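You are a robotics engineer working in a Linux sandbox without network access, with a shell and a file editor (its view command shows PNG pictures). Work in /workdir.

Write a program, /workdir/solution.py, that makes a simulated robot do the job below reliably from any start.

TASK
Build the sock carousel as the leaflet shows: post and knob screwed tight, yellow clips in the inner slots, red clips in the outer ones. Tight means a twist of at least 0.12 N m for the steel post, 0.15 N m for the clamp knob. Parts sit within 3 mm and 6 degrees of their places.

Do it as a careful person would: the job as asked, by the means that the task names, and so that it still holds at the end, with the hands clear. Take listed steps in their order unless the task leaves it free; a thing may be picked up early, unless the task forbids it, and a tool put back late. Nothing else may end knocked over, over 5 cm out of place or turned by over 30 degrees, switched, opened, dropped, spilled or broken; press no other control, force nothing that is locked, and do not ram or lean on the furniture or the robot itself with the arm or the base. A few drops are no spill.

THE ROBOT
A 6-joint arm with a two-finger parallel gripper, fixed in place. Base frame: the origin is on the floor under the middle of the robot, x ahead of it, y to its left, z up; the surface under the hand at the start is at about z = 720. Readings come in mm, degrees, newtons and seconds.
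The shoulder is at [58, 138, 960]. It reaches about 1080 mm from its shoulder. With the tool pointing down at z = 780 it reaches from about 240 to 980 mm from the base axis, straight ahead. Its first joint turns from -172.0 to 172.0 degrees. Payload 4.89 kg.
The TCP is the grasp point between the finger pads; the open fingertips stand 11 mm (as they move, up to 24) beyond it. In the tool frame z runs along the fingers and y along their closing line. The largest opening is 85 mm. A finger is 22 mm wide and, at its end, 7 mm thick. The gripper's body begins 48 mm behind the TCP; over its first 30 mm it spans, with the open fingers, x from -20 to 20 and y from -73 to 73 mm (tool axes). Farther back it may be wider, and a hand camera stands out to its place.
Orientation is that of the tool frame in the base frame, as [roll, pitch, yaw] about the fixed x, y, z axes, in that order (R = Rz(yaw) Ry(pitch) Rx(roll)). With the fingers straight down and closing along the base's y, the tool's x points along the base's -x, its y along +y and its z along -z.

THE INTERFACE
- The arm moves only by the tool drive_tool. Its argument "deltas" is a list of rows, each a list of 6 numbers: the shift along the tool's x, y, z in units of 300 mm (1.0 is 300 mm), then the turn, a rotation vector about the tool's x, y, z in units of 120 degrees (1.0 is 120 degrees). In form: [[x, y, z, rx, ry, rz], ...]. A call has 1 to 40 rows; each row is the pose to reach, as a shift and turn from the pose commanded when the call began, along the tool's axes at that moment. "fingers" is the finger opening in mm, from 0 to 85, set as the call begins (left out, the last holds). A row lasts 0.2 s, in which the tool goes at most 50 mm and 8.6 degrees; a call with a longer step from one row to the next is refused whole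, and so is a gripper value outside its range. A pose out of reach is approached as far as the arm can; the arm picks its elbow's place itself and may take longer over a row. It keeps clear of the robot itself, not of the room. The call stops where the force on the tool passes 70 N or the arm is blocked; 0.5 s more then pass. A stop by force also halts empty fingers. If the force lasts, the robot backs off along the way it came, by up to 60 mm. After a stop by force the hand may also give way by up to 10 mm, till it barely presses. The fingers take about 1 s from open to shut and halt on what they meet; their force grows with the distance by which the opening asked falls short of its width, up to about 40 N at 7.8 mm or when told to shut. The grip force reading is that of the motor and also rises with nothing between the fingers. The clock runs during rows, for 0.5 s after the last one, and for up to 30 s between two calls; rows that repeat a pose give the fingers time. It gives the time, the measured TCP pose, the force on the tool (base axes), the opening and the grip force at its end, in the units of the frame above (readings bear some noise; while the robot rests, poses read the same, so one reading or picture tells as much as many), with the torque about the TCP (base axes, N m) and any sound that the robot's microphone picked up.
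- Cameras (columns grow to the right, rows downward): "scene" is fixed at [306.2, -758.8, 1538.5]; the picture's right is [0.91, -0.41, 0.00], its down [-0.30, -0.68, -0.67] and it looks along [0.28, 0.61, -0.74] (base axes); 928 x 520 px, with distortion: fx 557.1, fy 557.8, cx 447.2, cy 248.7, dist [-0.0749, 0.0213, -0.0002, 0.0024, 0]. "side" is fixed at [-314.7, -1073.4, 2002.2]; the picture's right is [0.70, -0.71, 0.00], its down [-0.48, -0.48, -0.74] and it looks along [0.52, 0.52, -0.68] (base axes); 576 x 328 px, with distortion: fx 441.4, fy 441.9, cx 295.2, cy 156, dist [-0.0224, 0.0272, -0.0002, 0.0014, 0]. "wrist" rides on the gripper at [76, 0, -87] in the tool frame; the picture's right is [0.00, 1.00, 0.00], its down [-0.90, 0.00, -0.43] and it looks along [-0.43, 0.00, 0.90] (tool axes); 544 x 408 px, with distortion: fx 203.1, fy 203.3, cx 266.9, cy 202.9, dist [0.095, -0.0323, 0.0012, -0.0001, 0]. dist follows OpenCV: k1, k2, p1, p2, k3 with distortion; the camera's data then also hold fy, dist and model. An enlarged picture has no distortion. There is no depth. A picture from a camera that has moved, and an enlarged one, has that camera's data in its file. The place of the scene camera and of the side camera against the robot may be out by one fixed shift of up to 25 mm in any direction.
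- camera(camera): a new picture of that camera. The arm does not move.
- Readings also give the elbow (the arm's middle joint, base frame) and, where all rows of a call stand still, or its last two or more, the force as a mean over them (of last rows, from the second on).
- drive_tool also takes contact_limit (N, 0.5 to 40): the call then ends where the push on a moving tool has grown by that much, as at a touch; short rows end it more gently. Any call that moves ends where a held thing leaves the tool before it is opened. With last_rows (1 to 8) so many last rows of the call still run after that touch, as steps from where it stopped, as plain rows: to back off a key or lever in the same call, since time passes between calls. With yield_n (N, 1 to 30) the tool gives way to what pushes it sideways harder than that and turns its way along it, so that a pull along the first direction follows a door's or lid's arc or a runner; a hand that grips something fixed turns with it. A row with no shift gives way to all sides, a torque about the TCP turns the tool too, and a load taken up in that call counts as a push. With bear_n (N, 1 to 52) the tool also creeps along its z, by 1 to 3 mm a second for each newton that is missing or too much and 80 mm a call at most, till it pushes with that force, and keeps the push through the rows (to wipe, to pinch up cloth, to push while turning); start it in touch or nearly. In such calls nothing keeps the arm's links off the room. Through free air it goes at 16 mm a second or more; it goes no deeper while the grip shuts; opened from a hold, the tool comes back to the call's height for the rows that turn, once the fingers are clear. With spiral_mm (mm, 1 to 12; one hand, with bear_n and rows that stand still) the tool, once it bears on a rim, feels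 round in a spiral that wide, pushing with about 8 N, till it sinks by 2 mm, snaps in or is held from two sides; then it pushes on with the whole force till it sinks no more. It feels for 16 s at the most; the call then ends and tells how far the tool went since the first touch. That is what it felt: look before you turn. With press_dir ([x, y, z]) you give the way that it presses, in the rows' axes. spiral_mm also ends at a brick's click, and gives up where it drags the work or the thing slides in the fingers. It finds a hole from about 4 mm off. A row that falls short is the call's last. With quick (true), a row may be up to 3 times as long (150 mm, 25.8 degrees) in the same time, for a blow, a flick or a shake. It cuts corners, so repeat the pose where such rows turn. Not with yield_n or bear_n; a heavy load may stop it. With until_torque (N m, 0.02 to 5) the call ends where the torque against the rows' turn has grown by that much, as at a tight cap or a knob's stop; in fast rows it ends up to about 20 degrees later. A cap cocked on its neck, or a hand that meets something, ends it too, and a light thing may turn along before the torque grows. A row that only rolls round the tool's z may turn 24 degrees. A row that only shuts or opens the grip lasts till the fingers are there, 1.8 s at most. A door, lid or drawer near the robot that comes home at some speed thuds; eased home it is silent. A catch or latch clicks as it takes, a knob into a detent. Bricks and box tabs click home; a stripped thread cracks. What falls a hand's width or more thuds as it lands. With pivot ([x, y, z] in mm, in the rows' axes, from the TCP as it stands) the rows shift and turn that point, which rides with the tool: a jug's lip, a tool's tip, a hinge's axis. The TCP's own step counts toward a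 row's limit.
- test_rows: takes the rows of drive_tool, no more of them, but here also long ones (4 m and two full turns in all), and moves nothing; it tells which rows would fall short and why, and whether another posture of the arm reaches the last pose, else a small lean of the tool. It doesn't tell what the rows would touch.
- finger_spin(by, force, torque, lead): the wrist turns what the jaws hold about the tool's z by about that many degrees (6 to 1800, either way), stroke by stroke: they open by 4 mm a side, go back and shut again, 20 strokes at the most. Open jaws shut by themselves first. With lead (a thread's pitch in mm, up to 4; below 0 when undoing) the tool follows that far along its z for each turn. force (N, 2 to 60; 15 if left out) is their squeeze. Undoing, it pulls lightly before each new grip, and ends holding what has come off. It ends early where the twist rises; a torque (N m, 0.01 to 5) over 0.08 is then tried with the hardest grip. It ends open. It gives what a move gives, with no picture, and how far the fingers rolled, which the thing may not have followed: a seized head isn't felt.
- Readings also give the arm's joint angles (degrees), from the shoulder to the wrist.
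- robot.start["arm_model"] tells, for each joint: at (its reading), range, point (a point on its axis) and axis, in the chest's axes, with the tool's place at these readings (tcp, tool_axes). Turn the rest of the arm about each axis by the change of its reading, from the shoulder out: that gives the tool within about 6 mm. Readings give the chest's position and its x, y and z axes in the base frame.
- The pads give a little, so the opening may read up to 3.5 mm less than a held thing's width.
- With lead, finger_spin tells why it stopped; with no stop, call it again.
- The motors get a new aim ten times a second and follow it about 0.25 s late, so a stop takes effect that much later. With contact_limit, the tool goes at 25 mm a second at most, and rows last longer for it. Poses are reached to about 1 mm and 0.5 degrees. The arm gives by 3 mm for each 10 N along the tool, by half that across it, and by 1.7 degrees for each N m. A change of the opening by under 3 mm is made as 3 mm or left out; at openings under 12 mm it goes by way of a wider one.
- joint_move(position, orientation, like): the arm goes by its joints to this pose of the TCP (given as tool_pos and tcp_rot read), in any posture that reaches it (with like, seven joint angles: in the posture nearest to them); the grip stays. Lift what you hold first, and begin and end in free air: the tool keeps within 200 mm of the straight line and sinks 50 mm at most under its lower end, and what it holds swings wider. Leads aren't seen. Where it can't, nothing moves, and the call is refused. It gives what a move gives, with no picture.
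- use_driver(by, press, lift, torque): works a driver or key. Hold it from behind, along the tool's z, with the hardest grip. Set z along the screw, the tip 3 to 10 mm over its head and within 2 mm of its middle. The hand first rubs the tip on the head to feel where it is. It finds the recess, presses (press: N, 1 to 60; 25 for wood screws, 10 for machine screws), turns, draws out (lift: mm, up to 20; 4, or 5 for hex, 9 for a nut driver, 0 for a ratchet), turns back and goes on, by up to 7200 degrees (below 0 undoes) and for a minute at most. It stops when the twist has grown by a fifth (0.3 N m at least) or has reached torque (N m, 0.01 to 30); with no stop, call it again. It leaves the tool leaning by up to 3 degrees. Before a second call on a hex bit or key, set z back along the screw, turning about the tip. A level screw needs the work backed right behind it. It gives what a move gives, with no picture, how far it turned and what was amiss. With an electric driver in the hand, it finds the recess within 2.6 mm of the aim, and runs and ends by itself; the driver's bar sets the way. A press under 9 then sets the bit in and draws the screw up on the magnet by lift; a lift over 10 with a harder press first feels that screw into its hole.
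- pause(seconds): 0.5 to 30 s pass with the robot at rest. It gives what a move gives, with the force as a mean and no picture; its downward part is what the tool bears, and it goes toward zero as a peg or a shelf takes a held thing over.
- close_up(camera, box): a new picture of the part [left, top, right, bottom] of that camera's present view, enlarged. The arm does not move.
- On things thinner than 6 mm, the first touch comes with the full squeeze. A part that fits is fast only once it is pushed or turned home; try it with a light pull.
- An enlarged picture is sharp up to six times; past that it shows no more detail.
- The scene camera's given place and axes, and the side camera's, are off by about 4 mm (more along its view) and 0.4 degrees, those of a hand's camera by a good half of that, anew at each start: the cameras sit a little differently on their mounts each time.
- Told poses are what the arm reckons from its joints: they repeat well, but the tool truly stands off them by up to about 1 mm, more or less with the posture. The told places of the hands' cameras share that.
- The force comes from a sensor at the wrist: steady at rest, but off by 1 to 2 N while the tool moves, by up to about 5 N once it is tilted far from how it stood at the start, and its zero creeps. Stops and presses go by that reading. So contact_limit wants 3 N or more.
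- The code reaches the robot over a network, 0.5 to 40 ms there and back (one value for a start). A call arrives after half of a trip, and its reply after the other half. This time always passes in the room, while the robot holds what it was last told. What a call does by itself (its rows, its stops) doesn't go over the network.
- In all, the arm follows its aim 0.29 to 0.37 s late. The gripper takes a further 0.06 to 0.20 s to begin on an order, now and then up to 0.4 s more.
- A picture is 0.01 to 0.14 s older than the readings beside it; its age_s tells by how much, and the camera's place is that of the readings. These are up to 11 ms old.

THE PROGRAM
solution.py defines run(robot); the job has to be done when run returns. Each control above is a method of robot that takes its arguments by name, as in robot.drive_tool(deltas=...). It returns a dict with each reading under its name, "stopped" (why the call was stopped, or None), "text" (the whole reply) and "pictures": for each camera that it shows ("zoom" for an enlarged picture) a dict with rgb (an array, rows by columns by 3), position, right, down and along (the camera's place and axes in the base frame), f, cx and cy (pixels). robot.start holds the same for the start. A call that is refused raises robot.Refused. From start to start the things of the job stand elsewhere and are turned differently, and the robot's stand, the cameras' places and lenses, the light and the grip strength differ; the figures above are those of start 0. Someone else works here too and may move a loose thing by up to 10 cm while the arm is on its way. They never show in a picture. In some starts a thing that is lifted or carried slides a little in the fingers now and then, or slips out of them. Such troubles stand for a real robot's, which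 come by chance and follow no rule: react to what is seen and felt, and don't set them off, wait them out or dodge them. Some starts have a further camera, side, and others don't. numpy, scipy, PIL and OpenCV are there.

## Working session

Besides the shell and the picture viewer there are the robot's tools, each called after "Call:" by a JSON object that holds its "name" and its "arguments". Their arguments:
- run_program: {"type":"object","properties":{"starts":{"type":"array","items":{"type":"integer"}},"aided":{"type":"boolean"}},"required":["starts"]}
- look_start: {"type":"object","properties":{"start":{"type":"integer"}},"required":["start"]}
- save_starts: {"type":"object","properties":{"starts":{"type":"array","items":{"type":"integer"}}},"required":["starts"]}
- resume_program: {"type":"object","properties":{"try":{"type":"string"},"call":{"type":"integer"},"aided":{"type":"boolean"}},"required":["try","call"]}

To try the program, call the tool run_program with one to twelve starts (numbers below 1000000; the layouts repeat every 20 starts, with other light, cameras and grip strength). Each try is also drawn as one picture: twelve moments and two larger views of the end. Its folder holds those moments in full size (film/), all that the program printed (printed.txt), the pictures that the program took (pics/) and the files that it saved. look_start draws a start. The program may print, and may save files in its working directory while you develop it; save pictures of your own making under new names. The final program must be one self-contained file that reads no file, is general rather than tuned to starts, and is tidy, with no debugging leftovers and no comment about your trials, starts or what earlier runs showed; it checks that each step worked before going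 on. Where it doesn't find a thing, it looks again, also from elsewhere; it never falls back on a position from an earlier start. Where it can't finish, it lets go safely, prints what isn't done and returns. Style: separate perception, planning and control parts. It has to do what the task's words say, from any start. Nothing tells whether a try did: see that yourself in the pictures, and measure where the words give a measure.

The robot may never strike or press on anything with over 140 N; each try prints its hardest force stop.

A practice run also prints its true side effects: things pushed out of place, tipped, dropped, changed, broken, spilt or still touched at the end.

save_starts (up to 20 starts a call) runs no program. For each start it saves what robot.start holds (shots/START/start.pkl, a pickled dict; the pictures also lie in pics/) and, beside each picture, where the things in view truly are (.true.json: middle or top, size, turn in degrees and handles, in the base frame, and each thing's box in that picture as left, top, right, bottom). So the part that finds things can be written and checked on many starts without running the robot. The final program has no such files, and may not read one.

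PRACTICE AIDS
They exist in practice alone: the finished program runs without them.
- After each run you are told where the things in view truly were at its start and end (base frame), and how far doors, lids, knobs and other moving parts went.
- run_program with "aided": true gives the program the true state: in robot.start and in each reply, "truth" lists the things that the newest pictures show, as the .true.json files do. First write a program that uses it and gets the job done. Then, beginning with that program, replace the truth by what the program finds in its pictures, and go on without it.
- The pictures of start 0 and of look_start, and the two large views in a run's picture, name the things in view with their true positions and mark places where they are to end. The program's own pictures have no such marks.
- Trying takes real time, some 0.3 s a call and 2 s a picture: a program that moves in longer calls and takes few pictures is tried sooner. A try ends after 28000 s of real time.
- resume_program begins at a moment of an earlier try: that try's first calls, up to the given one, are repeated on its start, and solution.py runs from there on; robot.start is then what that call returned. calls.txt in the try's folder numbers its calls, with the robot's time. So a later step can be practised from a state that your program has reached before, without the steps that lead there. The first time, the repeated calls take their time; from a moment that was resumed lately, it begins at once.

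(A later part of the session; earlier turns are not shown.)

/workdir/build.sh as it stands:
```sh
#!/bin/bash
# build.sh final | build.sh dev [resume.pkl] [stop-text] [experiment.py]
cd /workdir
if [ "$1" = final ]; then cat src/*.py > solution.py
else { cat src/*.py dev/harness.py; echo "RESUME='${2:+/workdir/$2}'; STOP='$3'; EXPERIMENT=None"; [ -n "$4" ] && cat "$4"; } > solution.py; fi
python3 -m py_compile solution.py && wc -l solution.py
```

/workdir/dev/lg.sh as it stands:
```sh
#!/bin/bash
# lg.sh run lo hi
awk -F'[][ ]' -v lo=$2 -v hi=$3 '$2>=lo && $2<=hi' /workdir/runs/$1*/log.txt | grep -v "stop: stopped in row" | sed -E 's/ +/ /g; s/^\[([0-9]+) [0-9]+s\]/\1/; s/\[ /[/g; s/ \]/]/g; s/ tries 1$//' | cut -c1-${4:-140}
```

```bash
cd /workdir && dev/lg.sh 027_start97 150 400 170 | grep -v "loose arm\|find_turn\|fitted hub\|STEP"
```

```text
150 held arm sup 0.94 n148 shift [-0.1 -0.2 -0.2] turn [-0. -0.2 -0.1]
153 fitted arm sup 0.84 n277 shift [1. -0.8 -2.] turn [-0.2 0.2 -0.]
153 route arm [565.9 340.1 758.3] yaw -91.6 tilt 0.7 cost 2.4 at [33. 0. 16.] lean 1/0 j6 110/66 open 38 0.1s
157 anyhow arm sup 0.94 n561 shift [0.1 -0.3 -0.5] turn [-0.2 -0.5 0.] tries 17
159 move err [-0.38 0.32 -0.4] F [-0.6 -0.4 0.8] gap 38.8
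162 Trying again, since the arm has left the fingers.
186 stock True {'arm': 4, 'knob': 1, 'yellow clip': 5, 'red clip': 5, 'cover': 1} 8.4s level 718.3
186 new arm [565.9 341. 757.9] yaw -91.5 tilt 0.5
186 route arm [565.9 341. 757.9] yaw -91.5 tilt 0.5 cost 2.4 at [33. 0. 16.] lean 1/0 j6 110/65 open 38 0.1s
190 anyhow arm sup 0.94 n562 shift [0.2 -0.1 -0.3] turn [-0.1 -0.6 0.] tries 17
192 move err [0.46 -0.47 -0.11] F [-0.9 -0.4 0.8] gap 38.1
195 held arm sup 0.98 n160 shift [0.2 0.6 0.2] turn [1. 0.1 -0.3]
197 held arm sup 0.96 n127 shift [0. -0. 0.3] turn [-0.2 -0. -0.]
199 move err [-0.05 0.2 2.95] F [-1. -0.1 1.3] gap 24.0
201 held arm sup 0.96 n114 shift [0.1 -0.5 -0.7] turn [-0.2 0. 0.1]
204 fitted arm sup 0.99 n270 shift [-1.7 -0.8 -5.1] turn [3.3 0.7 -0.8]
204 route arm [652.9 246.2 759.5] yaw 105.6 tilt 1.7 cost 0.7 at [33. 0. 11.] lean 2/1 j6 -91/-69 open 38 0.0s
208 anyhow arm sup 0.97 n548 shift [-0.2 0.3 -0.6] turn [0.1 0.5 -0.] tries 17
210 move err [-0.1 0.13 0.39] F [-0.9 0. 0.8] gap 38.8
213 held arm sup 0.87 n148 shift [0.4 -0.6 -0.3] turn [-1.1 -0.2 0.]
215 held arm sup 0.93 n141 shift [0.9 -0.2 0.4] turn [0.2 -0.1 -0.]
217 move err [0.54 -0.1 2.63] F [-0.9 -0.4 1.3] gap 24.0
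219 held arm sup 0.95 n98 shift [0.4 0.8 -0.3] turn [0.5 -0.3 -0.1]
222 fitted arm sup 0.99 n298 shift [1. 0.5 -2.5] turn [-1.3 1.3 -0.6]
222 route arm [886.1 318.1 753.2] yaw -149.5 tilt 10.1 cost 4.3 at [32. 0. 11.] lean 5/6 j6 -19/36 open 38 0.0s
226 anyhow arm sup 0.98 n636 shift [-0.1 0.2 -0.1] turn [0.7 0.5 0.2] tries 17
228 move err [0.2 0.28 0.1] F [-0.6 -0.2 0.6] gap 36.4
231 held arm sup 0.95 n345 shift [0.1 -0.9 -0.6] turn [-0.1 -0.1 -0.3]
231 WAIT shifted [28.35 -34.94 5.] lean 6
232 SOUND heard: thud
233 Trying again, since the arm has left the fingers.
257 stock True {'arm': 2, 'knob': 1, 'yellow clip': 5, 'red clip': 5, 'cover': 1} 8.3s level 718.3
257 new arm [842.1 164.6 753.5] yaw -175.2 tilt 10.1
257 route arm [842.1 164.6 753.5] yaw -175.2 tilt 10.1 cost 6.7 at [29. 0. 11.] lean 5/16 j6 -3/-36 open 38 0.1s
261 anyhow arm sup 0.97 n633 shift [-0.1 0.1 -0.2] turn [0.4 0.2 0.1] tries 17
263 move err [-0.33 -0.41 -0.3] F [-0.3 -0.6 1.2] gap 38.4
266 held arm sup 0.94 n346 shift [0.3 -0.8 0.1] turn [-0.1 -0.1 -0.6]
266 WAIT shifted [22.03 59.71 25.] lean 16
268 held arm sup 0.95 n354 shift [-0.1 -0.1 -0.] turn [-0.2 -0.1 -0.]
270 move err [0.47 0.36 1.32] F [-0.8 -0.1 1.3] gap 24.0
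272 held arm sup 0.95 n321 shift [-0.1 -0. -0.2] turn [-0.2 -0.3 0.1]
275 fitted arm sup 0.97 n357 shift [0. -0.1 -3.1] turn [0.9 -1.7 0.2]
275 route arm [487.6 326.4 758.1] yaw -88.5 tilt 0.3 cost 2.8 at [35. 0. 16.] lean 5/3 j6 106/-140 open 38 0.1s
279 anyhow arm sup 0.94 n563 shift [0.1 -0.1 -0.3] turn [-0.1 -0.3 -0.] tries 17
281 move err [-0.07 0.57 0.73] F [-0.8 -0.6 1.3] gap 38.8
284 held arm sup 0.96 n151 shift [0.2 0.1 -0.4] turn [0.8 0. -0.1]
285 SOUND heard: thud
286 Trying again, since the arm has left the fingers.
310 stock False {'knob': 1, 'yellow clip': 5, 'red clip': 5, 'cover': 1} 8.4s level 718.3
328 stock True {'knob': 1, 'yellow clip': 5, 'red clip': 5, 'cover': 1, 'arm': 1} 11.3s level 718.3
328 new arm [1153.8 489.8 747.1] yaw -86.0 tilt 176.7
328 route arm [1153.8 489.8 747.1] yaw -86.0 tilt 176.7 None 0.0s
332 anyhow arm sup 0.34 n1058 shift [-1.7 -1.1 -2.9] turn [-2.8 36.5 0.7] tries 17
333 Trying again, since the arm is not where it was.
357 stock True {'knob': 1, 'yellow clip': 5, 'red clip': 5, 'cover': 1, 'arm': 1} 7.9s level 718.3
357 new arm [611.6 84.4 730.8] yaw 32.8 tilt 91.2
357 route arm [611.6 84.4 730.8] yaw 32.8 tilt 91.2 None 2.1s
361 anyhow arm sup 0.95 n729 shift [0.1 0.1 0.1] turn [-0.3 0.3 -0.1] tries 17
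362 route arm [611.2 84.5 730.] yaw 32.8 tilt 90.9 None 1.7s
362 CARRY [691.34 -30.15 718.57] -> [690. -150. 718.26] over 0 post
364 fitted post's top sup 0.93 n44 shift [-0.1 -0.2 0.] turn [0. 0. 0.]
365 move err [0.47 -0.06 0.14] F [-0.5 -0.4 1.4] gap 21.6
366 GRIPFORCE 42.6
368 move err [-0.06 -0.41 0.1] F [-0.4 -0.6 -17.8] gap 7.7
369 move err [0.4 -0.5 10.] F [-0.5 -1.4 -16.] gap 7.7
374 carried to [691.51 -151.22 718.57]
374 route arm [611.2 84.5 730.] yaw 32.8 tilt 90.9 cost 13.6 at [49. -16. -5.] lean 45/45 j6 -20/-1 open 24 VIA [576. 450.6 723.3] yaw -60.0 tilt 90.0 0.7s
378 anyhow arm sup 0.94 n558 shift [0.3 0.3 0.3] turn [0.1 0.8 0.] tries 17
380 move err [0.09 0.62 0.15] F [0.6 0.7 0.7] gap 23.6
383 held arm sup 0.97 n113 shift [-0.2 -0.8 0.7] turn [-0.3 -0.6 0.]
385 held arm sup 0.96 n124 shift [-2.3 -1.8 -0.4] turn [0.8 -1.5 -0.]
387 move err [0.48 -0.28 2.76] F [-1.8 -1.3 0.8] gap 10.0
390 route arm [576.7 450.5 723.6] yaw -111.4 tilt 89.9 cost 12.0 at [51. 0. 6.] lean 30/58 j6 102/-157 open 38 0.0s
394 anyhow arm sup 0.88 n495 shift [-0. 0.1 0.1] turn [-0.1 -0.1 0.1] tries 17
396 move err [0.44 0.67 -0.09] F [-2.4 1.5 0.8] gap 38.4
399 held arm sup 0.90 n90 shift [0.5 -0.7 0.6] turn [0.4 0.5 0.1]
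399 WAIT shifted [-42.62 55.53 15.] lean 57
```

```bash
cd /workdir && cat exp/chaos1.py; grep -H "Trying again" runs/0{19,20,26,27}*/log.txt | sed -E 's/.*since //' | sort | uniq -c | sort -rn; grep -H "has left" runs/0{1,2}*/log.txt | grep -v "021_\|022_\|023_\|024_\|025_" | sed -E 's/runs.//; s/.log.txt//; s/Trying again, since//' 
```

```text
CHAOS={'yellow clip':[1,0.3],'red clip':[1,0.3],'hub':[1,0.4],'cover':[1,0.4],'knob':[1,0.4]}
     13 the knob is not where it was.
     10 the arm has left the fingers.
      8 there is no clear way.
      8 the hub is not where it was.
      7 no cover can be picked up.
      6 no red clip can be picked up.
      4 the foot is not where it was.
      4 no arm can be picked up.
      2 the yellow clip is not where it was.
      2 the yellow clip does not go in.
      2 the fingers did not get hold of the foot.
      2 the fingers did not get hold of the arm.
      1 the yellow clip has left the fingers.
      1 the red clip is not where it was.
      1 the red clip has left the fingers.
      1 the post is not where it was.
      1 the post has left the fingers.
      1 the fingers did not get hold of the hub.
      1 the fingers did not get hold of the cover.
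      1 the arm is not where it was.
      1 the arm is not seen in its place.
      1 the arm does not go in.
      1 no post can be picked up.
015_start0:[148 309s]  the arm has left the fingers.
017_start22:[100 242s]  the arm has left the fingers.
017_start29:[39 84s]  the post has left the fingers.
020_start50:[39 88s]  the post has left the fingers.
020_start50:[253 486s]  the arm has left the fingers.
020_start50:[292 551s]  the arm has left the fingers.
020_start55:[145 281s]  the arm has left the fingers.
020_start61:[407 763s]  the red clip has left the fingers.
026_start89:[417 772s]  the yellow clip has left the fingers.
027_start109:[120 236s]  the arm has left the fingers.
027_start109:[477 865s]  the arm has left the fingers.
027_start94:[111 234s]  the arm has left the fingers.
027_start95:[177 348s]  the arm has left the fingers.
027_start97:[162 311s]  the arm has left the fingers.
027_start97:[233 430s]  the arm has left the fingers.
027_start97:[286 518s]  the arm has left the fingers.
028_start109:[120 236s]  the arm has left the fingers.
```

```bash
cd /workdir && echo "CHAOS={'post':[1,0.25],'arm':[2,0.25],'yellow clip':[1,0.12],'red clip':[1,0.12],'hub':[1,0.15],'cover':[1,0.2],'knob':[1,0.15]}" > exp/chaos2.py && ./build.sh dev "" "" exp/chaos2.py && tail -2 solution.py
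```

```text
2318 solution.py
RESUME=''; STOP=''; EXPERIMENT=None
CHAOS={'post':[1,0.25],'arm':[2,0.25],'yellow clip':[1,0.12],'red clip':[1,0.12],'hub':[1,0.15],'cover':[1,0.2],'knob':[1,0.15]}
```

Call:
{"name": "run_program", "arguments": {"starts": [120,122,123,126,127,130,133,138]}}

```text
start 120: the program ran to its end; ended at 954 s after 491 calls; force stops 0; side effects: cd knob on the floor; picture: runs/030_start120/film.png
truly, at the start (base frame, mm): carousel foot middle [673.0, -218.0, 738.0], turned -30.0 degrees; pocketed hub middle [440.0, -103.0, 736.0], turned -111.0 degrees; white carousel arm middle [385.0, 173.0, 726.0], turned 72.0 degrees; white carousel arm middle [480.0, 234.0, 739.0], turned -69.0 degrees; white carousel arm middle [740.0, 28.0, 726.0], turned 95.0 degrees; white carousel arm middle [615.0, 39.0, 726.0], turned 17.0 degrees; white carousel arm middle [586.0, 303.0, 730.0], turned 108.0 degrees; round hub cover middle [421.0, 18.0, 725.0], turned 33.0 degrees; yellow sock clip middle [464.0, -382.0, 764.0], turned -90.0 degrees; yellow sock clip middle [514.0, -382.0, 764.0], turned -90.0 degrees; yellow sock clip middle [564.0, -382.0, 764.0], turned -90.0 degrees; yellow sock clip middle [614.0, -381.0, 764.0], turned -90.0 degrees; yellow sock clip middle [664.0, -381.0, 764.0], turned -90.0 degrees; red sock clip middle [409.0, -457.0, 764.0], turned -91.0 degrees; red sock clip middle [459.0, -459.0, 764.0], turned -91.0 degrees; red sock clip middle [509.0, -460.0, 764.0], turned -91.0 degrees
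truly, at the end (base frame, mm): carousel foot middle [631.0, -121.0, 738.0], turned -28.0 degrees; pocketed hub middle [631.0, -121.0, 880.0], turned -118.0 degrees; white carousel arm middle [543.0, -134.0, 887.0], turned -172.0 degrees; white carousel arm middle [616.0, -209.0, 887.0], turned -100.0 degrees; white carousel arm middle [709.0, -162.0, 887.0], turned -28.0 degrees; white carousel arm middle [694.0, -60.0, 887.0], turned 44.0 degrees; white carousel arm middle [592.0, -42.0, 887.0], turned 116.0 degrees; round hub cover middle [632.0, -121.0, 911.0], turned 29.0 degrees; yellow sock clip middle [464.0, -382.0, 764.0], turned -90.0 degrees; yellow sock clip middle [514.0, -382.0, 764.0], turned -90.0 degrees; yellow sock clip middle [564.0, -382.0, 764.0], turned -90.0 degrees; yellow sock clip middle [614.0, -381.0, 764.0], turned -90.0 degrees; yellow sock clip middle [664.0, -381.0, 764.0], turned -90.0 degrees; red sock clip middle [409.0, -457.0, 764.0], turned -91.0 degrees; red sock clip middle [459.0, -459.0, 764.0], turned -91.0 degrees; red sock clip middle [509.0, -460.0, 764.0], turned -91.0 degrees
[218] CHAOS drop knob share 0.40 at [ 470. -540.  924.]
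[219] SOUND heard: thud
[220] SOUND heard: thud, thud
[220] Trying again, since the knob has left the fingers.
[283] Trying again, since no knob can be picked up.
[334] Trying again, since no knob can be picked up.
[386] Trying again, since no knob can be picked up.
[421] Trying again, since the knob is not where it was.
[454] Trying again, since the knob is not where it was.
[489] Trying again, since the knob is not where it was.
[491] Not done: fit the knob (1), screw the knob tight (1), fit the yellow clip (5), fit the red clip (5), check the carousel (1)

start 122: the program ran to its end; ended at 1042 s after 535 calls; force stops 0; side effects: none; picture: runs/030_start122/film.png
truly, at the start (base frame, mm): carousel foot middle [623.0, -214.0, 738.0], turned 88.0 degrees; pocketed hub middle [472.0, -125.0, 736.0], turned -127.0 degrees; white carousel arm middle [431.0, 194.0, 753.0], turned -47.0 degrees; white carousel arm middle [829.0, 114.0, 726.0], turned 117.0 degrees; white carousel arm middle [723.0, -45.0, 726.0], turned -104.0 degrees; white carousel arm middle [594.0, 240.0, 736.0], turned 120.0 degrees; white carousel arm middle [598.0, -33.0, 726.0], turned -42.0 degrees; round hub cover middle [791.0, -243.0, 725.0], turned -123.0 degrees; yellow sock clip middle [433.0, -336.0, 764.0], turned -102.0 degrees; yellow sock clip middle [482.0, -347.0, 764.0], turned -102.0 degrees; yellow sock clip middle [531.0, -357.0, 764.0], turned -102.0 degrees; yellow sock clip middle [580.0, -367.0, 764.0], turned -102.0 degrees; yellow sock clip middle [629.0, -377.0, 764.0], turned -102.0 degrees; red sock clip middle [504.0, -450.0, 764.0], turned -92.0 degrees; red sock clip middle [554.0, -452.0, 764.0], turned -92.0 degrees; red sock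 clip middle [604.0, -454.0, 764.0], turned -92.0 degrees
truly, at the end (base frame, mm): carousel foot middle [645.0, -119.0, 738.0], turned 88.0 degrees; pocketed hub middle [644.0, -119.0, 880.0], turned -126.0 degrees; white carousel arm middle [556.0, -120.0, 888.0], turned -180.0 degrees; white carousel arm middle [617.0, -203.0, 888.0], turned -108.0 degrees; white carousel arm middle [716.0, -171.0, 888.0], turned -36.0 degrees; white carousel arm middle [617.0, -35.0, 888.0], turned 108.0 degrees; white carousel arm middle [716.0, -67.0, 888.0], turned 36.0 degrees; round hub cover middle [646.0, -120.0, 911.0], turned -125.0 degrees; yellow sock clip middle [618.0, -39.0, 880.0], turned -72.0 degrees; yellow sock clip middle [714.0, -170.0, 880.0], turned -36.0 degrees; yellow sock clip middle [619.0, -200.0, 880.0], turned -108.0 degrees; yellow sock clip middle [713.0, -69.0, 880.0], turned -143.0 degrees; yellow sock clip middle [559.0, -119.0, 880.0], turned -180.0 degrees; red sock clip middle [601.0, 14.0, 880.0], turned -72.0 degrees; red sock clip middle [601.0, -252.0, 880.0], turned 72.0 degrees; red sock clip middle [504.0, -120.0, 880.0], turned 0.0 degrees
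[66] CHAOS drop post share 0.40 at [ 729. -425.  850.]
[67] SOUND heard: thud
[68] Trying again, since the post has left the fingers.
[476] CHAOS drop red clip share 0.41 at [ 591. -369. 1056.]
[477] SOUND heard: thud
[478] Trying again, since the red clip has left the fingers.
[535] The carousel is built.

start 123: the program ran to its end; ended at 1002 s after 534 calls; force stops 0; side effects: none; picture: runs/030_start123/film.png
truly, at the start (base frame, mm): carousel foot middle [680.0, -99.0, 738.0], turned -117.0 degrees; pocketed hub middle [590.0, 61.0, 736.0], turned -150.0 degrees; white carousel arm middle [462.0, 203.0, 726.0], turned 76.0 degrees; white carousel arm middle [566.0, 314.0, 742.0], turned 102.0 degrees; white carousel arm middle [680.0, 328.0, 735.0], turned 77.0 degrees; white carousel arm middle [761.0, 113.0, 726.0], turned 167.0 degrees; white carousel arm middle [759.0, 317.0, 736.0], turned 118.0 degrees; round hub cover middle [695.0, -247.0, 725.0], turned -11.0 degrees; yellow sock clip middle [544.0, -321.0, 764.0], turned -92.0 degrees; yellow sock clip middle [594.0, -323.0, 764.0], turned -92.0 degrees; yellow sock clip middle [644.0, -325.0, 764.0], turned -92.0 degrees; yellow sock clip middle [694.0, -326.0, 764.0], turned -92.0 degrees; yellow sock clip middle [744.0, -328.0, 764.0], turned -92.0 degrees; red sock clip middle [595.0, -412.0, 764.0], turned -89.0 degrees; red sock clip middle [645.0, -412.0, 764.0], turned -89.0 degrees; red sock clip middle [695.0, -411.0, 764.0], turned -89.0 degrees
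truly, at the end (base frame, mm): carousel foot middle [680.0, -99.0, 738.0], turned -118.0 degrees; pocketed hub middle [680.0, -99.0, 880.0], turned 175.0 degrees; white carousel arm middle [761.0, -133.0, 888.0], turned -23.0 degrees; white carousel arm middle [673.0, -187.0, 888.0], turned -95.0 degrees; white carousel arm middle [738.0, -32.0, 888.0], turned 49.0 degrees; white carousel arm middle [634.0, -23.0, 888.0], turned 121.0 degrees; white carousel arm middle [594.0, -119.0, 888.0], turned -167.0 degrees; round hub cover middle [681.0, -99.0, 911.0], turned 23.0 degrees; yellow sock clip middle [673.0, -184.0, 880.0], turned -95.0 degrees; yellow sock clip middle [735.0, -35.0, 880.0], turned 49.0 degrees; yellow sock clip middle [596.0, -118.0, 880.0], turned -167.0 degrees; yellow sock clip middle [758.0, -132.0, 880.0], turned 157.0 degrees; yellow sock clip middle [636.0, -27.0, 880.0], turned -59.0 degrees; red sock clip middle [772.0, 7.0, 880.0], turned 49.0 degrees; red sock clip middle [543.0, -131.0, 880.0], turned 13.0 degrees; red sock clip middle [808.0, -153.0, 880.0], turned -23.0 degrees
[68] CHAOS drop post share 0.12 at [ 818. -499.  849.]
[69] SOUND heard: thud
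[70] Trying again, since the post has left the fingers.
[224] CHAOS drop arm share 0.26 at [595. 200. 992.]
[225] SOUND heard: thud
[226] Trying again, since the arm has left the fingers.
[395] CHAOS drop yellow clip share 0.82 at [ 661.  -70. 1054.]
[397] Trying again, since the yellow clip has left the fingers.
[534] The carousel is built.

start 126: the program ran to its end; ended at 571 s after 290 calls; force stops 0; side effects: none; picture: runs/030_start126/film.png
truly, at the start (base frame, mm): carousel foot middle [888.0, -176.0, 738.0], turned -21.0 degrees; pocketed hub middle [770.0, -330.0, 736.0], turned -174.0 degrees; white carousel arm middle [589.0, 108.0, 740.0], turned 66.0 degrees; white carousel arm middle [675.0, 191.0, 741.0], turned -103.0 degrees; white carousel arm middle [771.0, 224.0, 740.0], turned -76.0 degrees; white carousel arm middle [923.0, 27.0, 726.0], turned 102.0 degrees; white carousel arm middle [891.0, 195.0, 726.0], turned -67.0 degrees; round hub cover middle [618.0, -97.0, 725.0], turned 73.0 degrees; yellow sock clip middle [644.0, -433.0, 764.0], turned -90.0 degrees; yellow sock clip middle [694.0, -432.0, 764.0], turned -90.0 degrees; yellow sock clip middle [744.0, -432.0, 764.0], turned -90.0 degrees; yellow sock clip middle [794.0, -431.0, 764.0], turned -90.0 degrees; yellow sock clip middle [844.0, -431.0, 764.0], turned -90.0 degrees; red sock clip middle [593.0, -504.0, 764.0], turned -90.0 degrees; red sock clip middle [643.0, -504.0, 764.0], turned -90.0 degrees; red sock clip middle [693.0, -505.0, 764.0], turned -90.0 degrees
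truly, at the end (base frame, mm): carousel foot middle [752.0, -180.0, 738.0], turned -21.0 degrees; pocketed hub middle [770.0, -330.0, 736.0], turned -174.0 degrees; white carousel arm middle [589.0, 108.0, 740.0], turned 66.0 degrees; white carousel arm middle [675.0, 191.0, 741.0], turned -103.0 degrees; white carousel arm middle [771.0, 224.0, 740.0], turned -76.0 degrees; white carousel arm middle [923.0, 27.0, 726.0], turned 102.0 degrees; white carousel arm middle [891.0, 195.0, 726.0], turned -67.0 degrees; round hub cover middle [587.0, 390.0, 725.0], turned 129.0 degrees; yellow sock clip middle [644.0, -433.0, 764.0], turned -90.0 degrees; yellow sock clip middle [694.0, -432.0, 764.0], turned -90.0 degrees; yellow sock clip middle [744.0, -432.0, 764.0], turned -90.0 degrees; yellow sock clip middle [794.0, -431.0, 764.0], turned -90.0 degrees; yellow sock clip middle [844.0, -431.0, 764.0], turned -90.0 degrees; red sock clip middle [593.0, -504.0, 764.0], turned -90.0 degrees; red sock clip middle [643.0, -504.0, 764.0], turned -90.0 degrees; red sock clip middle [693.0, -505.0, 764.0], turned -90.0 degrees
[79] CHAOS drop post share 0.09 at [ 748. -630.  826.]
[81] Trying again, since the post has left the fingers.
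[115] Trying again, since the post is not where it was.
[144] Trying again, since the post is not where it was.
[180] Trying again, since the post is not where it was.
[216] Trying again, since the post is not where it was.
[252] Trying again, since the post is not where it was.
[288] Trying again, since the post is not where it was.
[290] Not done: fit the post (1), screw the post tight (1), fit the hub (1), fit the arm (5), fit the cover (1), fit the knob (1), screw the knob tight (1), fit the yellow clip (5), fit the red clip (5), check the carousel (1)

start 127: the program ran to its end; ended at 1134 s after 577 calls; force stops 0; side effects: none; picture: runs/030_start127/film.png
truly, at the start (base frame, mm): carousel foot middle [691.0, -170.0, 738.0], turned 81.0 degrees; pocketed hub middle [711.0, -30.0, 736.0], turned 159.0 degrees; white carousel arm middle [589.0, 36.0, 738.0], turned -93.0 degrees; white carousel arm middle [468.0, 114.0, 742.0], turned -87.0 degrees; white carousel arm middle [389.0, 58.0, 736.0], turned 126.0 degrees; white carousel arm middle [510.0, -84.0, 726.0], turned -68.0 degrees; white carousel arm middle [771.0, 202.0, 726.0], turned -53.0 degrees; round hub cover middle [685.0, -375.0, 725.0], turned -11.0 degrees; yellow sock clip middle [398.0, -351.0, 764.0], turned -90.0 degrees; yellow sock clip middle [448.0, -351.0, 764.0], turned -90.0 degrees; yellow sock clip middle [498.0, -351.0, 764.0], turned -90.0 degrees; yellow sock clip middle [548.0, -352.0, 764.0], turned -90.0 degrees; yellow sock clip middle [598.0, -352.0, 764.0], turned -90.0 degrees; red sock clip middle [516.0, -460.0, 764.0], turned -87.0 degrees; red sock clip middle [566.0, -457.0, 764.0], turned -87.0 degrees; red sock clip middle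 [616.0, -454.0, 764.0], turned -87.0 degrees
truly, at the end (base frame, mm): carousel foot middle [726.0, 25.0, 752.0], turned 100.0 degrees; pocketed hub middle [753.0, 13.0, 891.0], turned -166.0 degrees; white carousel arm middle [789.0, 94.0, 897.0], turned 68.0 degrees; white carousel arm middle [775.0, -73.0, 886.0], turned -77.0 degrees; white carousel arm middle [689.0, 69.0, 915.0], turned 139.0 degrees; white carousel arm middle [841.0, 6.0, 880.0], turned -4.0 degrees; white carousel arm middle [681.0, -35.0, 908.0], turned -148.0 degrees; round hub cover middle [749.0, 63.0, 754.0], turned 23.0 degrees; yellow sock clip middle [398.0, -351.0, 764.0], turned -90.0 degrees; yellow sock clip middle [448.0, -351.0, 764.0], turned -90.0 degrees; yellow sock clip middle [498.0, -351.0, 764.0], turned -90.0 degrees; yellow sock clip middle [548.0, -352.0, 764.0], turned -90.0 degrees; yellow sock clip middle [598.0, -352.0, 764.0], turned -90.0 degrees; red sock clip middle [516.0, -460.0, 764.0], turned -87.0 degrees; red sock clip middle [566.0, -457.0, 764.0], turned -87.0 degrees; red sock clip middle [616.0, -454.0, 764.0], turned -87.0 degrees
[39] CHAOS drop cover share 0.26 at [ 719. -140.  794.]
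[41] Trying again, since the cover has left the fingers.
[72] CHAOS drop post share 0.80 at [ 717. -226.  849.]
[73] SOUND heard: thud
[74] Trying again, since the post has left the fingers.
[278] Trying again, since the foot is not where it was.
[327] Trying again, since the post is not where it was.
[376] Trying again, since the post is not where it was.
[426] Trying again, since the post is not where it was.
[476] Trying again, since the post is not where it was.
[526] Trying again, since the post is not where it was.
[576] Trying again, since the post is not where it was.
[577] Not done: fit the cover (1), fit the knob (1), screw the knob tight (1), fit the yellow clip (5), fit the red clip (5), check the carousel (1)

start 130: the program ran to its end; ended at 887 s after 474 calls; force stops 0; side effects: none; picture: runs/030_start130/film.png
truly, at the start (base frame, mm): carousel foot middle [750.0, -122.0, 738.0], turned 117.0 degrees; pocketed hub middle [587.0, -103.0, 736.0], turned 145.0 degrees; white carousel arm middle [509.0, 376.0, 726.0], turned -80.0 degrees; white carousel arm middle [630.0, 291.0, 736.0], turned 116.0 degrees; white carousel arm middle [794.0, 79.0, 726.0], turned -27.0 degrees; white carousel arm middle [584.0, 57.0, 726.0], turned 162.0 degrees; white carousel arm middle [881.0, 171.0, 726.0], turned -167.0 degrees; round hub cover middle [433.0, -215.0, 725.0], turned 136.0 degrees; yellow sock clip middle [457.0, -321.0, 764.0], turned -88.0 degrees; yellow sock clip middle [507.0, -319.0, 764.0], turned -88.0 degrees; yellow sock clip middle [557.0, -318.0, 764.0], turned -88.0 degrees; yellow sock clip middle [607.0, -316.0, 764.0], turned -88.0 degrees; yellow sock clip middle [657.0, -314.0, 764.0], turned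 -88.0 degrees; red sock clip middle [498.0, -385.0, 764.0], turned -89.0 degrees; red sock clip middle [548.0, -384.0, 764.0], turned -89.0 degrees; red sock clip middle [598.0, -383.0, 764.0], turned -89.0 degrees
truly, at the end (base frame, mm): carousel foot middle [720.0, -90.0, 738.0], turned 117.0 degrees; pocketed hub middle [720.0, -89.0, 881.0], turned 180.0 degrees; white carousel arm middle [772.0, -18.0, 885.0], turned 54.0 degrees; white carousel arm middle [720.0, -178.0, 888.0], turned -90.0 degrees; white carousel arm middle [804.0, -117.0, 884.0], turned -18.0 degrees; white carousel arm middle [617.0, 55.0, 732.0], turned 153.0 degrees; white carousel arm middle [668.0, -18.0, 889.0], turned 126.0 degrees; round hub cover middle [433.0, -215.0, 725.0], turned 136.0 degrees; yellow sock clip middle [457.0, -321.0, 764.0], turned -88.0 degrees; yellow sock clip middle [507.0, -319.0, 764.0], turned -88.0 degrees; yellow sock clip middle [557.0, -318.0, 764.0], turned -88.0 degrees; yellow sock clip middle [607.0, -316.0, 764.0], turned -88.0 degrees; yellow sock clip middle [657.0, -314.0, 764.0], turned -88.0 degrees; red sock clip middle [498.0, -385.0, 764.0], turned -89.0 degrees; red sock clip middle [548.0, -384.0, 764.0], turned -89.0 degrees; red sock clip middle [598.0, -383.0, 764.0], turned -89.0 degrees
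[114] CHAOS drop arm share 0.40 at [648.  37. 915.]
[115] SOUND heard: thud
[116] Trying again, since the arm has left the fingers.
[168] CHAOS drop arm share 0.75 at [809. -18. 923.]
[169] SOUND heard: thud
[170] Trying again, since the arm has left the fingers.
[270] Trying again, since the arm is not where it was.
[299] Trying again, since the arm is not where it was.
[328] Trying again, since the arm is not where it was.
[364] Trying again, since the arm is not where it was.
[400] Trying again, since the arm is not where it was.
[436] Trying again, since the arm is not where it was.
[472] Trying again, since the arm is not where it was.
[474] Not done: fit the arm (1), fit the cover (1), fit the knob (1), screw the knob tight (1), fit the yellow clip (5), fit the red clip (5), check the carousel (1)

start 133: the program ran to its end; ended at 1194 s after 614 calls; force stops 0; side effects: none; picture: runs/030_start133/film.png
truly, at the start (base frame, mm): carousel foot middle [683.0, -144.0, 738.0], turned 93.0 degrees; pocketed hub middle [821.0, -239.0, 736.0], turned 22.0 degrees; white carousel arm middle [562.0, 86.0, 726.0], turned -75.0 degrees; white carousel arm middle [634.0, 62.0, 726.0], turned 98.0 degrees; white carousel arm middle [789.0, 172.0, 742.0], turned -96.0 degrees; white carousel arm middle [971.0, 113.0, 729.0], turned -5.0 degrees; white carousel arm middle [937.0, 247.0, 730.0], turned 59.0 degrees; round hub cover middle [819.0, 19.0, 725.0], turned -164.0 degrees; yellow sock clip middle [683.0, -343.0, 764.0], turned -95.0 degrees; yellow sock clip middle [733.0, -347.0, 764.0], turned -95.0 degrees; yellow sock clip middle [783.0, -352.0, 764.0], turned -95.0 degrees; yellow sock clip middle [833.0, -356.0, 764.0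], turned -95.0 degrees; yellow sock clip middle [882.0, -361.0, 764.0], turned -95.0 degrees; red sock clip middle [571.0, -443.0, 764.0], turned -90.0 degrees; red sock clip middle [621.0, -443.0, 764.0], turned -90.0 degrees; red sock clip middle [671.0, -442.0, 764.0], turned -90.0 degrees
truly, at the end (base frame, mm): carousel foot middle [569.0, 15.0, 738.0], turned 92.0 degrees; pocketed hub middle [568.0, 14.0, 880.0], turned 29.0 degrees; white carousel arm middle [525.0, 92.0, 888.0], turned 119.0 degrees; white carousel arm middle [481.0, -3.0, 888.0], turned -169.0 degrees; white carousel arm middle [649.0, -23.0, 888.0], turned -25.0 degrees; white carousel arm middle [628.0, 80.0, 888.0], turned 47.0 degrees; white carousel arm middle [558.0, -74.0, 888.0], turned -96.0 degrees; round hub cover middle [569.0, 15.0, 911.0], turned -178.0 degrees; yellow sock clip middle [646.0, -22.0, 880.0], turned -25.0 degrees; yellow sock clip middle [485.0, -2.0, 880.0], turned 12.0 degrees; yellow sock clip middle [528.0, 89.0, 880.0], turned -61.0 degrees; yellow sock clip middle [626.0, 77.0, 880.0], turned 47.0 degrees; yellow sock clip middle [558.0, -69.0, 880.0], turned -96.0 degrees; red sock clip middle [695.0, -45.0, 880.0], turned -25.0 degrees; red sock clip middle [430.0, -13.0, 880.0], turned 11.0 degrees; red sock clip middle [664.0, 118.0, 880.0], turned 47.0 degrees
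[117] CHAOS drop arm share 0.25 at [ 644.   -3. 1021.]
[118] SOUND heard: thud
[119] Trying again, since the arm has left the fingers.
[174] CHAOS drop arm share 0.86 at [ 702. -105.  980.]
[175] SOUND heard: thud
[176] Trying again, since the arm has left the fingers.
[473] CHAOS drop yellow clip share 1.00 at [534.  75. 994.]
[475] Trying again, since the yellow clip has left the fingers.
[614] The carousel is built.

start 138: the program ran to its end; ended at 1085 s after 564 calls; force stops 0; side effects: none; picture: runs/030_start138/film.png
truly, at the start (base frame, mm): carousel foot middle [854.0, -86.0, 738.0], turned -102.0 degrees; pocketed hub middle [673.0, -75.0, 736.0], turned -149.0 degrees; white carousel arm middle [547.0, 131.0, 726.0], turned -88.0 degrees; white carousel arm middle [640.0, 194.0, 743.0], turned 135.0 degrees; white carousel arm middle [992.0, 226.0, 726.0], turned 138.0 degrees; white carousel arm middle [770.0, 235.0, 737.0], turned 64.0 degrees; white carousel arm middle [979.0, 60.0, 726.0], turned 178.0 degrees; round hub cover middle [709.0, -219.0, 725.0], turned 31.0 degrees; yellow sock clip middle [690.0, -385.0, 764.0], turned -83.0 degrees; yellow sock clip middle [740.0, -379.0, 764.0], turned -83.0 degrees; yellow sock clip middle [790.0, -373.0, 764.0], turned -83.0 degrees; yellow sock clip middle [839.0, -367.0, 764.0], turned -83.0 degrees; yellow sock clip middle [889.0, -361.0, 764.0], turned -83.0 degrees; red sock clip middle [630.0, -450.0, 764.0], turned -90.0 degrees; red sock clip middle [680.0, -450.0, 764.0], turned -90.0 degrees; red sock clip middle [730.0, -450.0, 764.0], turned -90.0 degrees
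truly, at the end (base frame, mm): carousel foot middle [780.0, 0.0, 738.0], turned -101.0 degrees; pocketed hub middle [780.0, 0.0, 880.0], turned -173.0 degrees; white carousel arm middle [790.0, -88.0, 888.0], turned -83.0 degrees; white carousel arm middle [867.0, -17.0, 888.0], turned -11.0 degrees; white carousel arm middle [823.0, 77.0, 888.0], turned 61.0 degrees; white carousel arm middle [720.0, 65.0, 888.0], turned 133.0 degrees; white carousel arm middle [699.0, -36.0, 888.0], turned -156.0 degrees; round hub cover middle [781.0, 0.0, 911.0], turned 53.0 degrees; yellow sock clip middle [790.0, -85.0, 880.0], turned -83.0 degrees; yellow sock clip middle [821.0, 74.0, 880.0], turned 62.0 degrees; yellow sock clip middle [702.0, -35.0, 880.0], turned 25.0 degrees; yellow sock clip middle [863.0, -16.0, 880.0], turned -11.0 degrees; yellow sock clip middle [722.0, 63.0, 880.0], turned -47.0 degrees; red sock clip middle [917.0, -27.0, 880.0], turned -11.0 degrees; red sock clip middle [796.0, -138.0, 880.0], turned -83.0 degrees; red sock clip middle [686.0, 103.0, 880.0], turned -47.0 degrees
[154] CHAOS drop arm share 0.37 at [743. 172. 903.]
[155] SOUND heard: thud
[156] Trying again, since the arm has left the fingers.
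[190] CHAOS drop arm share 0.92 at [629. 385. 797.]
[193] Trying again, since the hand did not get there (None).
[433] CHAOS drop red clip share 0.42 at [ 769. -314.  962.]
[434] SOUND heard: thud
[435] Trying again, since the red clip has left the fingers.
[465] Trying again, since the red clip has left the fingers.
[564] The carousel is built.
```

```bash
cd /workdir && dev/lg.sh 030_start126 76 150 170; echo; dev/lg.sh 030_start127 34 330 170 | grep -v "arm sup\|move err\|roll asked\|fitted hub\|route arm"; echo; dev/lg.sh 030_start130 168 302 170 | grep -v "held arm\|move err\|fitted hub"; python3 - <<'EOF'
import cv2,numpy as np
ims=[cv2.imread(f'/workdir/runs/030_start{s}/film.png')[600:1000] for s in (126,127,130)]
cv2.imwrite('/tmp/m.png',np.vstack(ims))
EOF
```

```text
76 GRIPFORCE 26.5
78 held post sup 0.87 n136 shift [-1.1 -0.3 0.5] turn [0.2 0.2 0.]
79 CHAOS drop post share 0.09 at [748. -630. 826.]
81 Trying again, since the post has left the fingers.
105 stock True {'hub': 1, 'arm': 5, 'yellow clip': 5, 'red clip': 5, 'cover': 1, 'knob': 1, 'post': 1} 7.1s level 718.7
105 new post [770.6 -638.4 725.3] yaw 0.0 tilt 0.0
105 route post [770.6 -638.4 725.3] yaw 0.0 tilt 0.0 cost 3.8 at [-2. 2. 162.] lean 15/15 j6 -5/0 open 22 0.0s
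107 loose post's top sup 0.65 n145 shift [-12.5 -2.3 -0.] turn [0.1 0.2 -0.] tries 2
109 anyhow post's top sup 0.92 n369 shift [-9.9 12.7 26.3] turn [-0.7 -0.6 2.5] tries 4
110 route post [749.4 -629.6 751.6] yaw 2.5 tilt 0.8 cost 2.7 at [-2. 2. 162.] lean 16/15 j6 -9/0 open 22 0.0s
112 loose post's top sup 0.00 n147 shift [0. 0. 0.] turn [0. 0. 0.] tries 2
114 anyhow post's top sup 0.49 n681 shift [-0.2 -0.1 -0.1] turn [0. 0. -0.] tries 4
115 Trying again, since the post is not where it was.
139 stock True {'hub': 1, 'arm': 5, 'yellow clip': 5, 'red clip': 5, 'cover': 1, 'knob': 1, 'post': 1} 9.9s level 718.7
139 new post [575.8 -721. 732.8] yaw 38.3 tilt 86.3
139 route post [575.8 -721. 732.8] yaw 38.3 tilt 86.3 None 0.1s
141 loose lying post's bright stripe sup 0.55 n168 shift [2.3 -3.1 -0.1] turn [-0. -0. -0.9] tries 2
143 anyhow lying post's bright stripe sup 0.54 n309 shift [4.4 -5.5 -0.7] turn [1.4 1.3 0.2] tries 6
144 Trying again, since the post is not where it was.
146 move err [0.02 0. 0.06] F [0.3 -0.1 -0.6] gap 85.1

34 loose cover sup 0.97 n234 shift [0.1 0.9 0.2] turn [-0. -0.1 0.]
38 held cover sup 0.90 n205 shift [-0.8 0.6 -0.6] turn [-0.4 -0.3 0.]
39 CHAOS drop cover share 0.26 at [719. -140. 794.]
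41 Trying again, since the cover has left the fingers.
65 stock True {'post': 1, 'hub': 1, 'arm': 5, 'knob': 1, 'yellow clip': 5, 'red clip': 5, 'cover': 1} 8.0s level 719.1
65 new cover [730.8 -139.7 719.5] yaw 0.6 tilt 0.0
65 route cover [730.8 -139.7 719.5] yaw 0.6 tilt 0.0 None 3.1s
65 route post [519.1 -612. 724.6] yaw 0.0 tilt 0.5 cost 0.0 at [0. 0. 162.] lean 0/0 j6 -3/-0 open 22 0.1s
67 loose post's top sup 0.97 n138 shift [-0. 0.5 0.8] turn [-0.1 -0.3 -0.]
69 GRIPFORCE 34.8
71 held post sup 0.94 n126 shift [-0.6 0.2 -0.5] turn [0.6 0.5 -0.]
72 CHAOS drop post share 0.80 at [717. -226. 849.]
73 SOUND heard: thud
74 Trying again, since the post has left the fingers.
98 stock True {'hub': 1, 'arm': 5, 'knob': 1, 'yellow clip': 5, 'red clip': 5, 'cover': 1, 'post': 1} 9.8s level 719.1
98 new post [743.1 -260.8 732.7] yaw 21.3 tilt 90.7
98 route cover [730.1 -139. 720.1] yaw 0.6 tilt 0.1 None 3.6s
98 route post [743.1 -260.8 732.7] yaw 21.3 tilt 90.7 cost 17.7 at [0. 21. 106.] lean 16/75 j6 -150/14 open 36 0.1s
100 loose lying post's bright stripe sup 0.73 n156 shift [-0.9 1.1 -0.] turn [-0. -0. -0.6] tries 2
102 anyhow lying post's bright stripe sup 0.72 n317 shift [-0. -0.2 0.2] turn [-0.8 0.9 0.1] tries 6
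105 GRIPFORCE 34.7
107 held post sup 0.81 n198 shift [-0.3 0.3 -2.5] turn [-1.4 2.4 0.8]
107 WAIT none, lean 74
109 held post sup 0.84 n202 shift [1.4 -2.5 -0.7] turn [0.8 0.1 -1.] tries 37
114 route post [570.1 315.5 719.5] yaw -150.1 tilt 0.2 cost 0.0 at [0. 0. 162.] lean 0/0 j6 4/0 open 22 0.0s
116 loose post's top sup 0.98 n137 shift [0.5 -0.9 -0.] turn [0.1 -0.4 -0.]
118 GRIPFORCE 34.6
120 held post sup 0.91 n123 shift [-0.3 -0.7 -0.4] turn [0.1 0.6 0.]
122 held post sup 0.84 n88 shift [0.5 0.1 -0.5] turn [0.1 0.2 -0.]
122 fitted foot sup 0.85 n132 shift [-0.5 0.5 -0.5] turn [0. 0. 0.]
128 fitted post's top sup 0.96 n140 shift [-0.5 0.3 0.8] turn [-0.4 -0.6 -0.]
128 STEP screw the post tight
130 fitted post's top sup 0.67 n147 shift [0.1 -0.4 0.2] turn [0. 0.1 0.]
155 TIGHTEN 0.33 calls 5
157 STEP fit the hub
157 route hub [710.9 -31.4 719.] yaw 33.4 tilt 0.3 cost 0.3 at [0. 0. 29.] lean 0/0 j6 12/-12 open 72 0.1s
159 loose hub sup 0.99 n466 shift [-0.3 0.3 0.3] turn [0.2 0.1 -0.]
163 held hub sup 0.95 n463 shift [-0.6 -0.6 -0.2] turn [0. -0.4 0.]
165 held hub sup 0.98 n426 shift [-0.2 0. -0.3] turn [-0.1 0.1 -0.]
165 fitted post's top sup 0.88 n45 shift [-0.2 -0. 0.] turn [-0. 0. 0.]
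171 find_turn True 0.4
171 STEP fit the arm
194 STEP fit the arm
212 STEP fit the arm
230 STEP fit the arm
249 STEP fit the arm
267 STEP fit the cover
267 route cover [730.1 -139. 720.1] yaw 0.6 tilt 0.1 None 0.0s
267 route cover [730.1 -139. 720.1] yaw 0.6 tilt 0.1 None 0.0s
267 CARRY [691.62 -171.12 720.72] -> [750. 225. 719.14] over 30 post
269 fitted post's top sup 0.91 n45 shift [-0.6 0.2 0.1] turn [0. -0. 0.]
271 GRIPFORCE 34.7
278 Trying again, since the foot is not where it was.
302 again cover [730.1 -139. 720.1] yaw 0.6 tilt 0.1 sup 0.00 n76
302 stock False {'knob': 1, 'yellow clip': 5, 'red clip': 5} 6.0s level 719.1
320 find_turn False 0.0
320 again yellow clip [401.2 -352.8 768.9] yaw 90.2 tilt 175.1 sup 0.48 n63
320 stock False {'knob': 1, 'yellow clip': 5, 'red clip': 5} 13.3s level 719.1
320 new yellow clip [398.2 -352.3 789.] yaw 89.5 tilt 0.0
321 UNSEEN cover sup 0.00 n0 shift [0. 0. 0.] turn [0. 0. 0.] tries 4
323 UNSEEN cover sup 0.06 n200 shift [-2.4 0.3 -1.2] turn [0.1 0.1 0.] tries 3
325 UNSEEN cover sup 0.08 n200 shift [-2.3 0.1 0.6] turn [-0.1 -0. -0.] tries 3
325 CARRY [726.88 26.91 720.72] -> [660. -75. 719.14] over 30 post
327 UNSEEN post's top sup 0.26 n45 shift [1.7 2.1 0.] turn [0. 0. 0.] tries 3
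327 Trying again, since the post is not where it was.

168 CHAOS drop arm share 0.75 at [809. -18. 923.]
169 SOUND heard: thud
170 Trying again, since the arm has left the fingers.
194 find_turn True 1.2
194 stock True {'arm': 4, 'cover': 1, 'knob': 1, 'yellow clip': 5, 'red clip': 5} 8.8s level 719.1
194 new arm [872.3 149.8 720.4] yaw -152.0 tilt 178.7
194 route arm [872.3 149.8 720.4] yaw -152.0 tilt 178.7 cost 12.7 at [46. 0. -28.] lean 30/60 j6 -30/49 open 38 VIA [741. 435.6 724.1] yaw -60.0 tilt 90.0 0.5s
196 loose arm sup 0.95 n329 shift [1.1 -0.5 -1.5] turn [-0.7 -0.6 -0.]
198 anyhow arm sup 0.81 n650 shift [0.1 0. -0.3] turn [0.3 0.1 0.] tries 17
210 route arm [658.9 236.2 772.8] yaw 115.6 tilt 18.6 cost 2.8 at [31. 0. 16.] lean 14/5 j6 -96/68 open 38 0.1s
212 loose arm sup 0.96 n312 shift [0.8 0.1 -0.2] turn [0.2 -0.4 0.2]
214 anyhow arm sup 0.96 n572 shift [-0.2 0. -0.5] turn [-0. 0.5 -0.2] tries 17
229 fitted arm sup 0.98 n291 shift [-0.3 -0.5 -4.] turn [3.2 -0.4 -0.1]
229 STEP fit the arm
229 route arm [367.8 -26.5 715.] yaw 90.1 tilt 179.2 None 0.0s
229 route arm [498.4 441.2 756.9] yaw -80.6 tilt 10.8 cost 1.0 at [32. 0. 11.] lean 6/5 j6 108/-70 open 38 0.0s
231 loose arm sup 0.97 n313 shift [-0.1 -0.1 -0.7] turn [-0.1 -0. -0.1]
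233 anyhow arm sup 0.95 n569 shift [0.1 -0. -0.4] turn [-0.2 -0.4 -0.1] tries 17
247 fitted arm sup 0.99 n321 shift [-0.5 0.6 -1.1] turn [-1. 0.7 0.3]
247 STEP fit the arm
247 route arm [367.8 -26.5 715.] yaw 90.1 tilt 179.2 None 0.0s
247 route arm [741.3 434.5 723.7] yaw 97.5 tilt 90.3 cost 11.7 at [51. 0. 6.] lean 30/59 j6 92/-144 open 38 0.0s
249 loose arm sup 0.93 n288 shift [-1.2 0.9 0.8] turn [-0.9 -0.6 0.3]
251 anyhow arm sup 0.95 n503 shift [0. -0.6 -0.3] turn [0.4 0.2 -1.1] tries 17
256 WAIT shifted [-39.09 58.07 15.] lean 58
265 fitted arm sup 0.98 n336 shift [-0.5 0.8 -1.9] turn [-1.5 -0.6 0.5]
265 STEP fit the arm
265 route arm [367.8 -26.5 715.] yaw 90.1 tilt 179.2 None 0.1s
267 loose arm sup 0.28 n438 shift [-7.4 -4.4 -0.] turn [-0.3 -0.4 -0.5] tries 3
269 anyhow arm sup 0.27 n760 shift [8.3 -7.6 -30.5] turn [0.9 0. 0.2] tries 17
270 Trying again, since the arm is not where it was.
294 find_turn True 0.3
294 stock True {'cover': 1, 'knob': 1, 'yellow clip': 5, 'red clip': 5, 'arm': 1} 7.0s level 719.1
294 new arm [367.6 129.3 712.5] yaw -90.1 tilt 179.6
294 route arm [367.6 129.3 712.5] yaw -90.1 tilt 179.6 None 0.0s
296 loose arm sup 0.28 n423 shift [-7.9 1.8 0.4] turn [-0.2 -1.8 -0.] tries 3
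298 anyhow arm sup 0.28 n772 shift [7.2 0. -23.5] turn [-0.1 -0. -0.] tries 17
299 Trying again, since the arm is not where it was.
```

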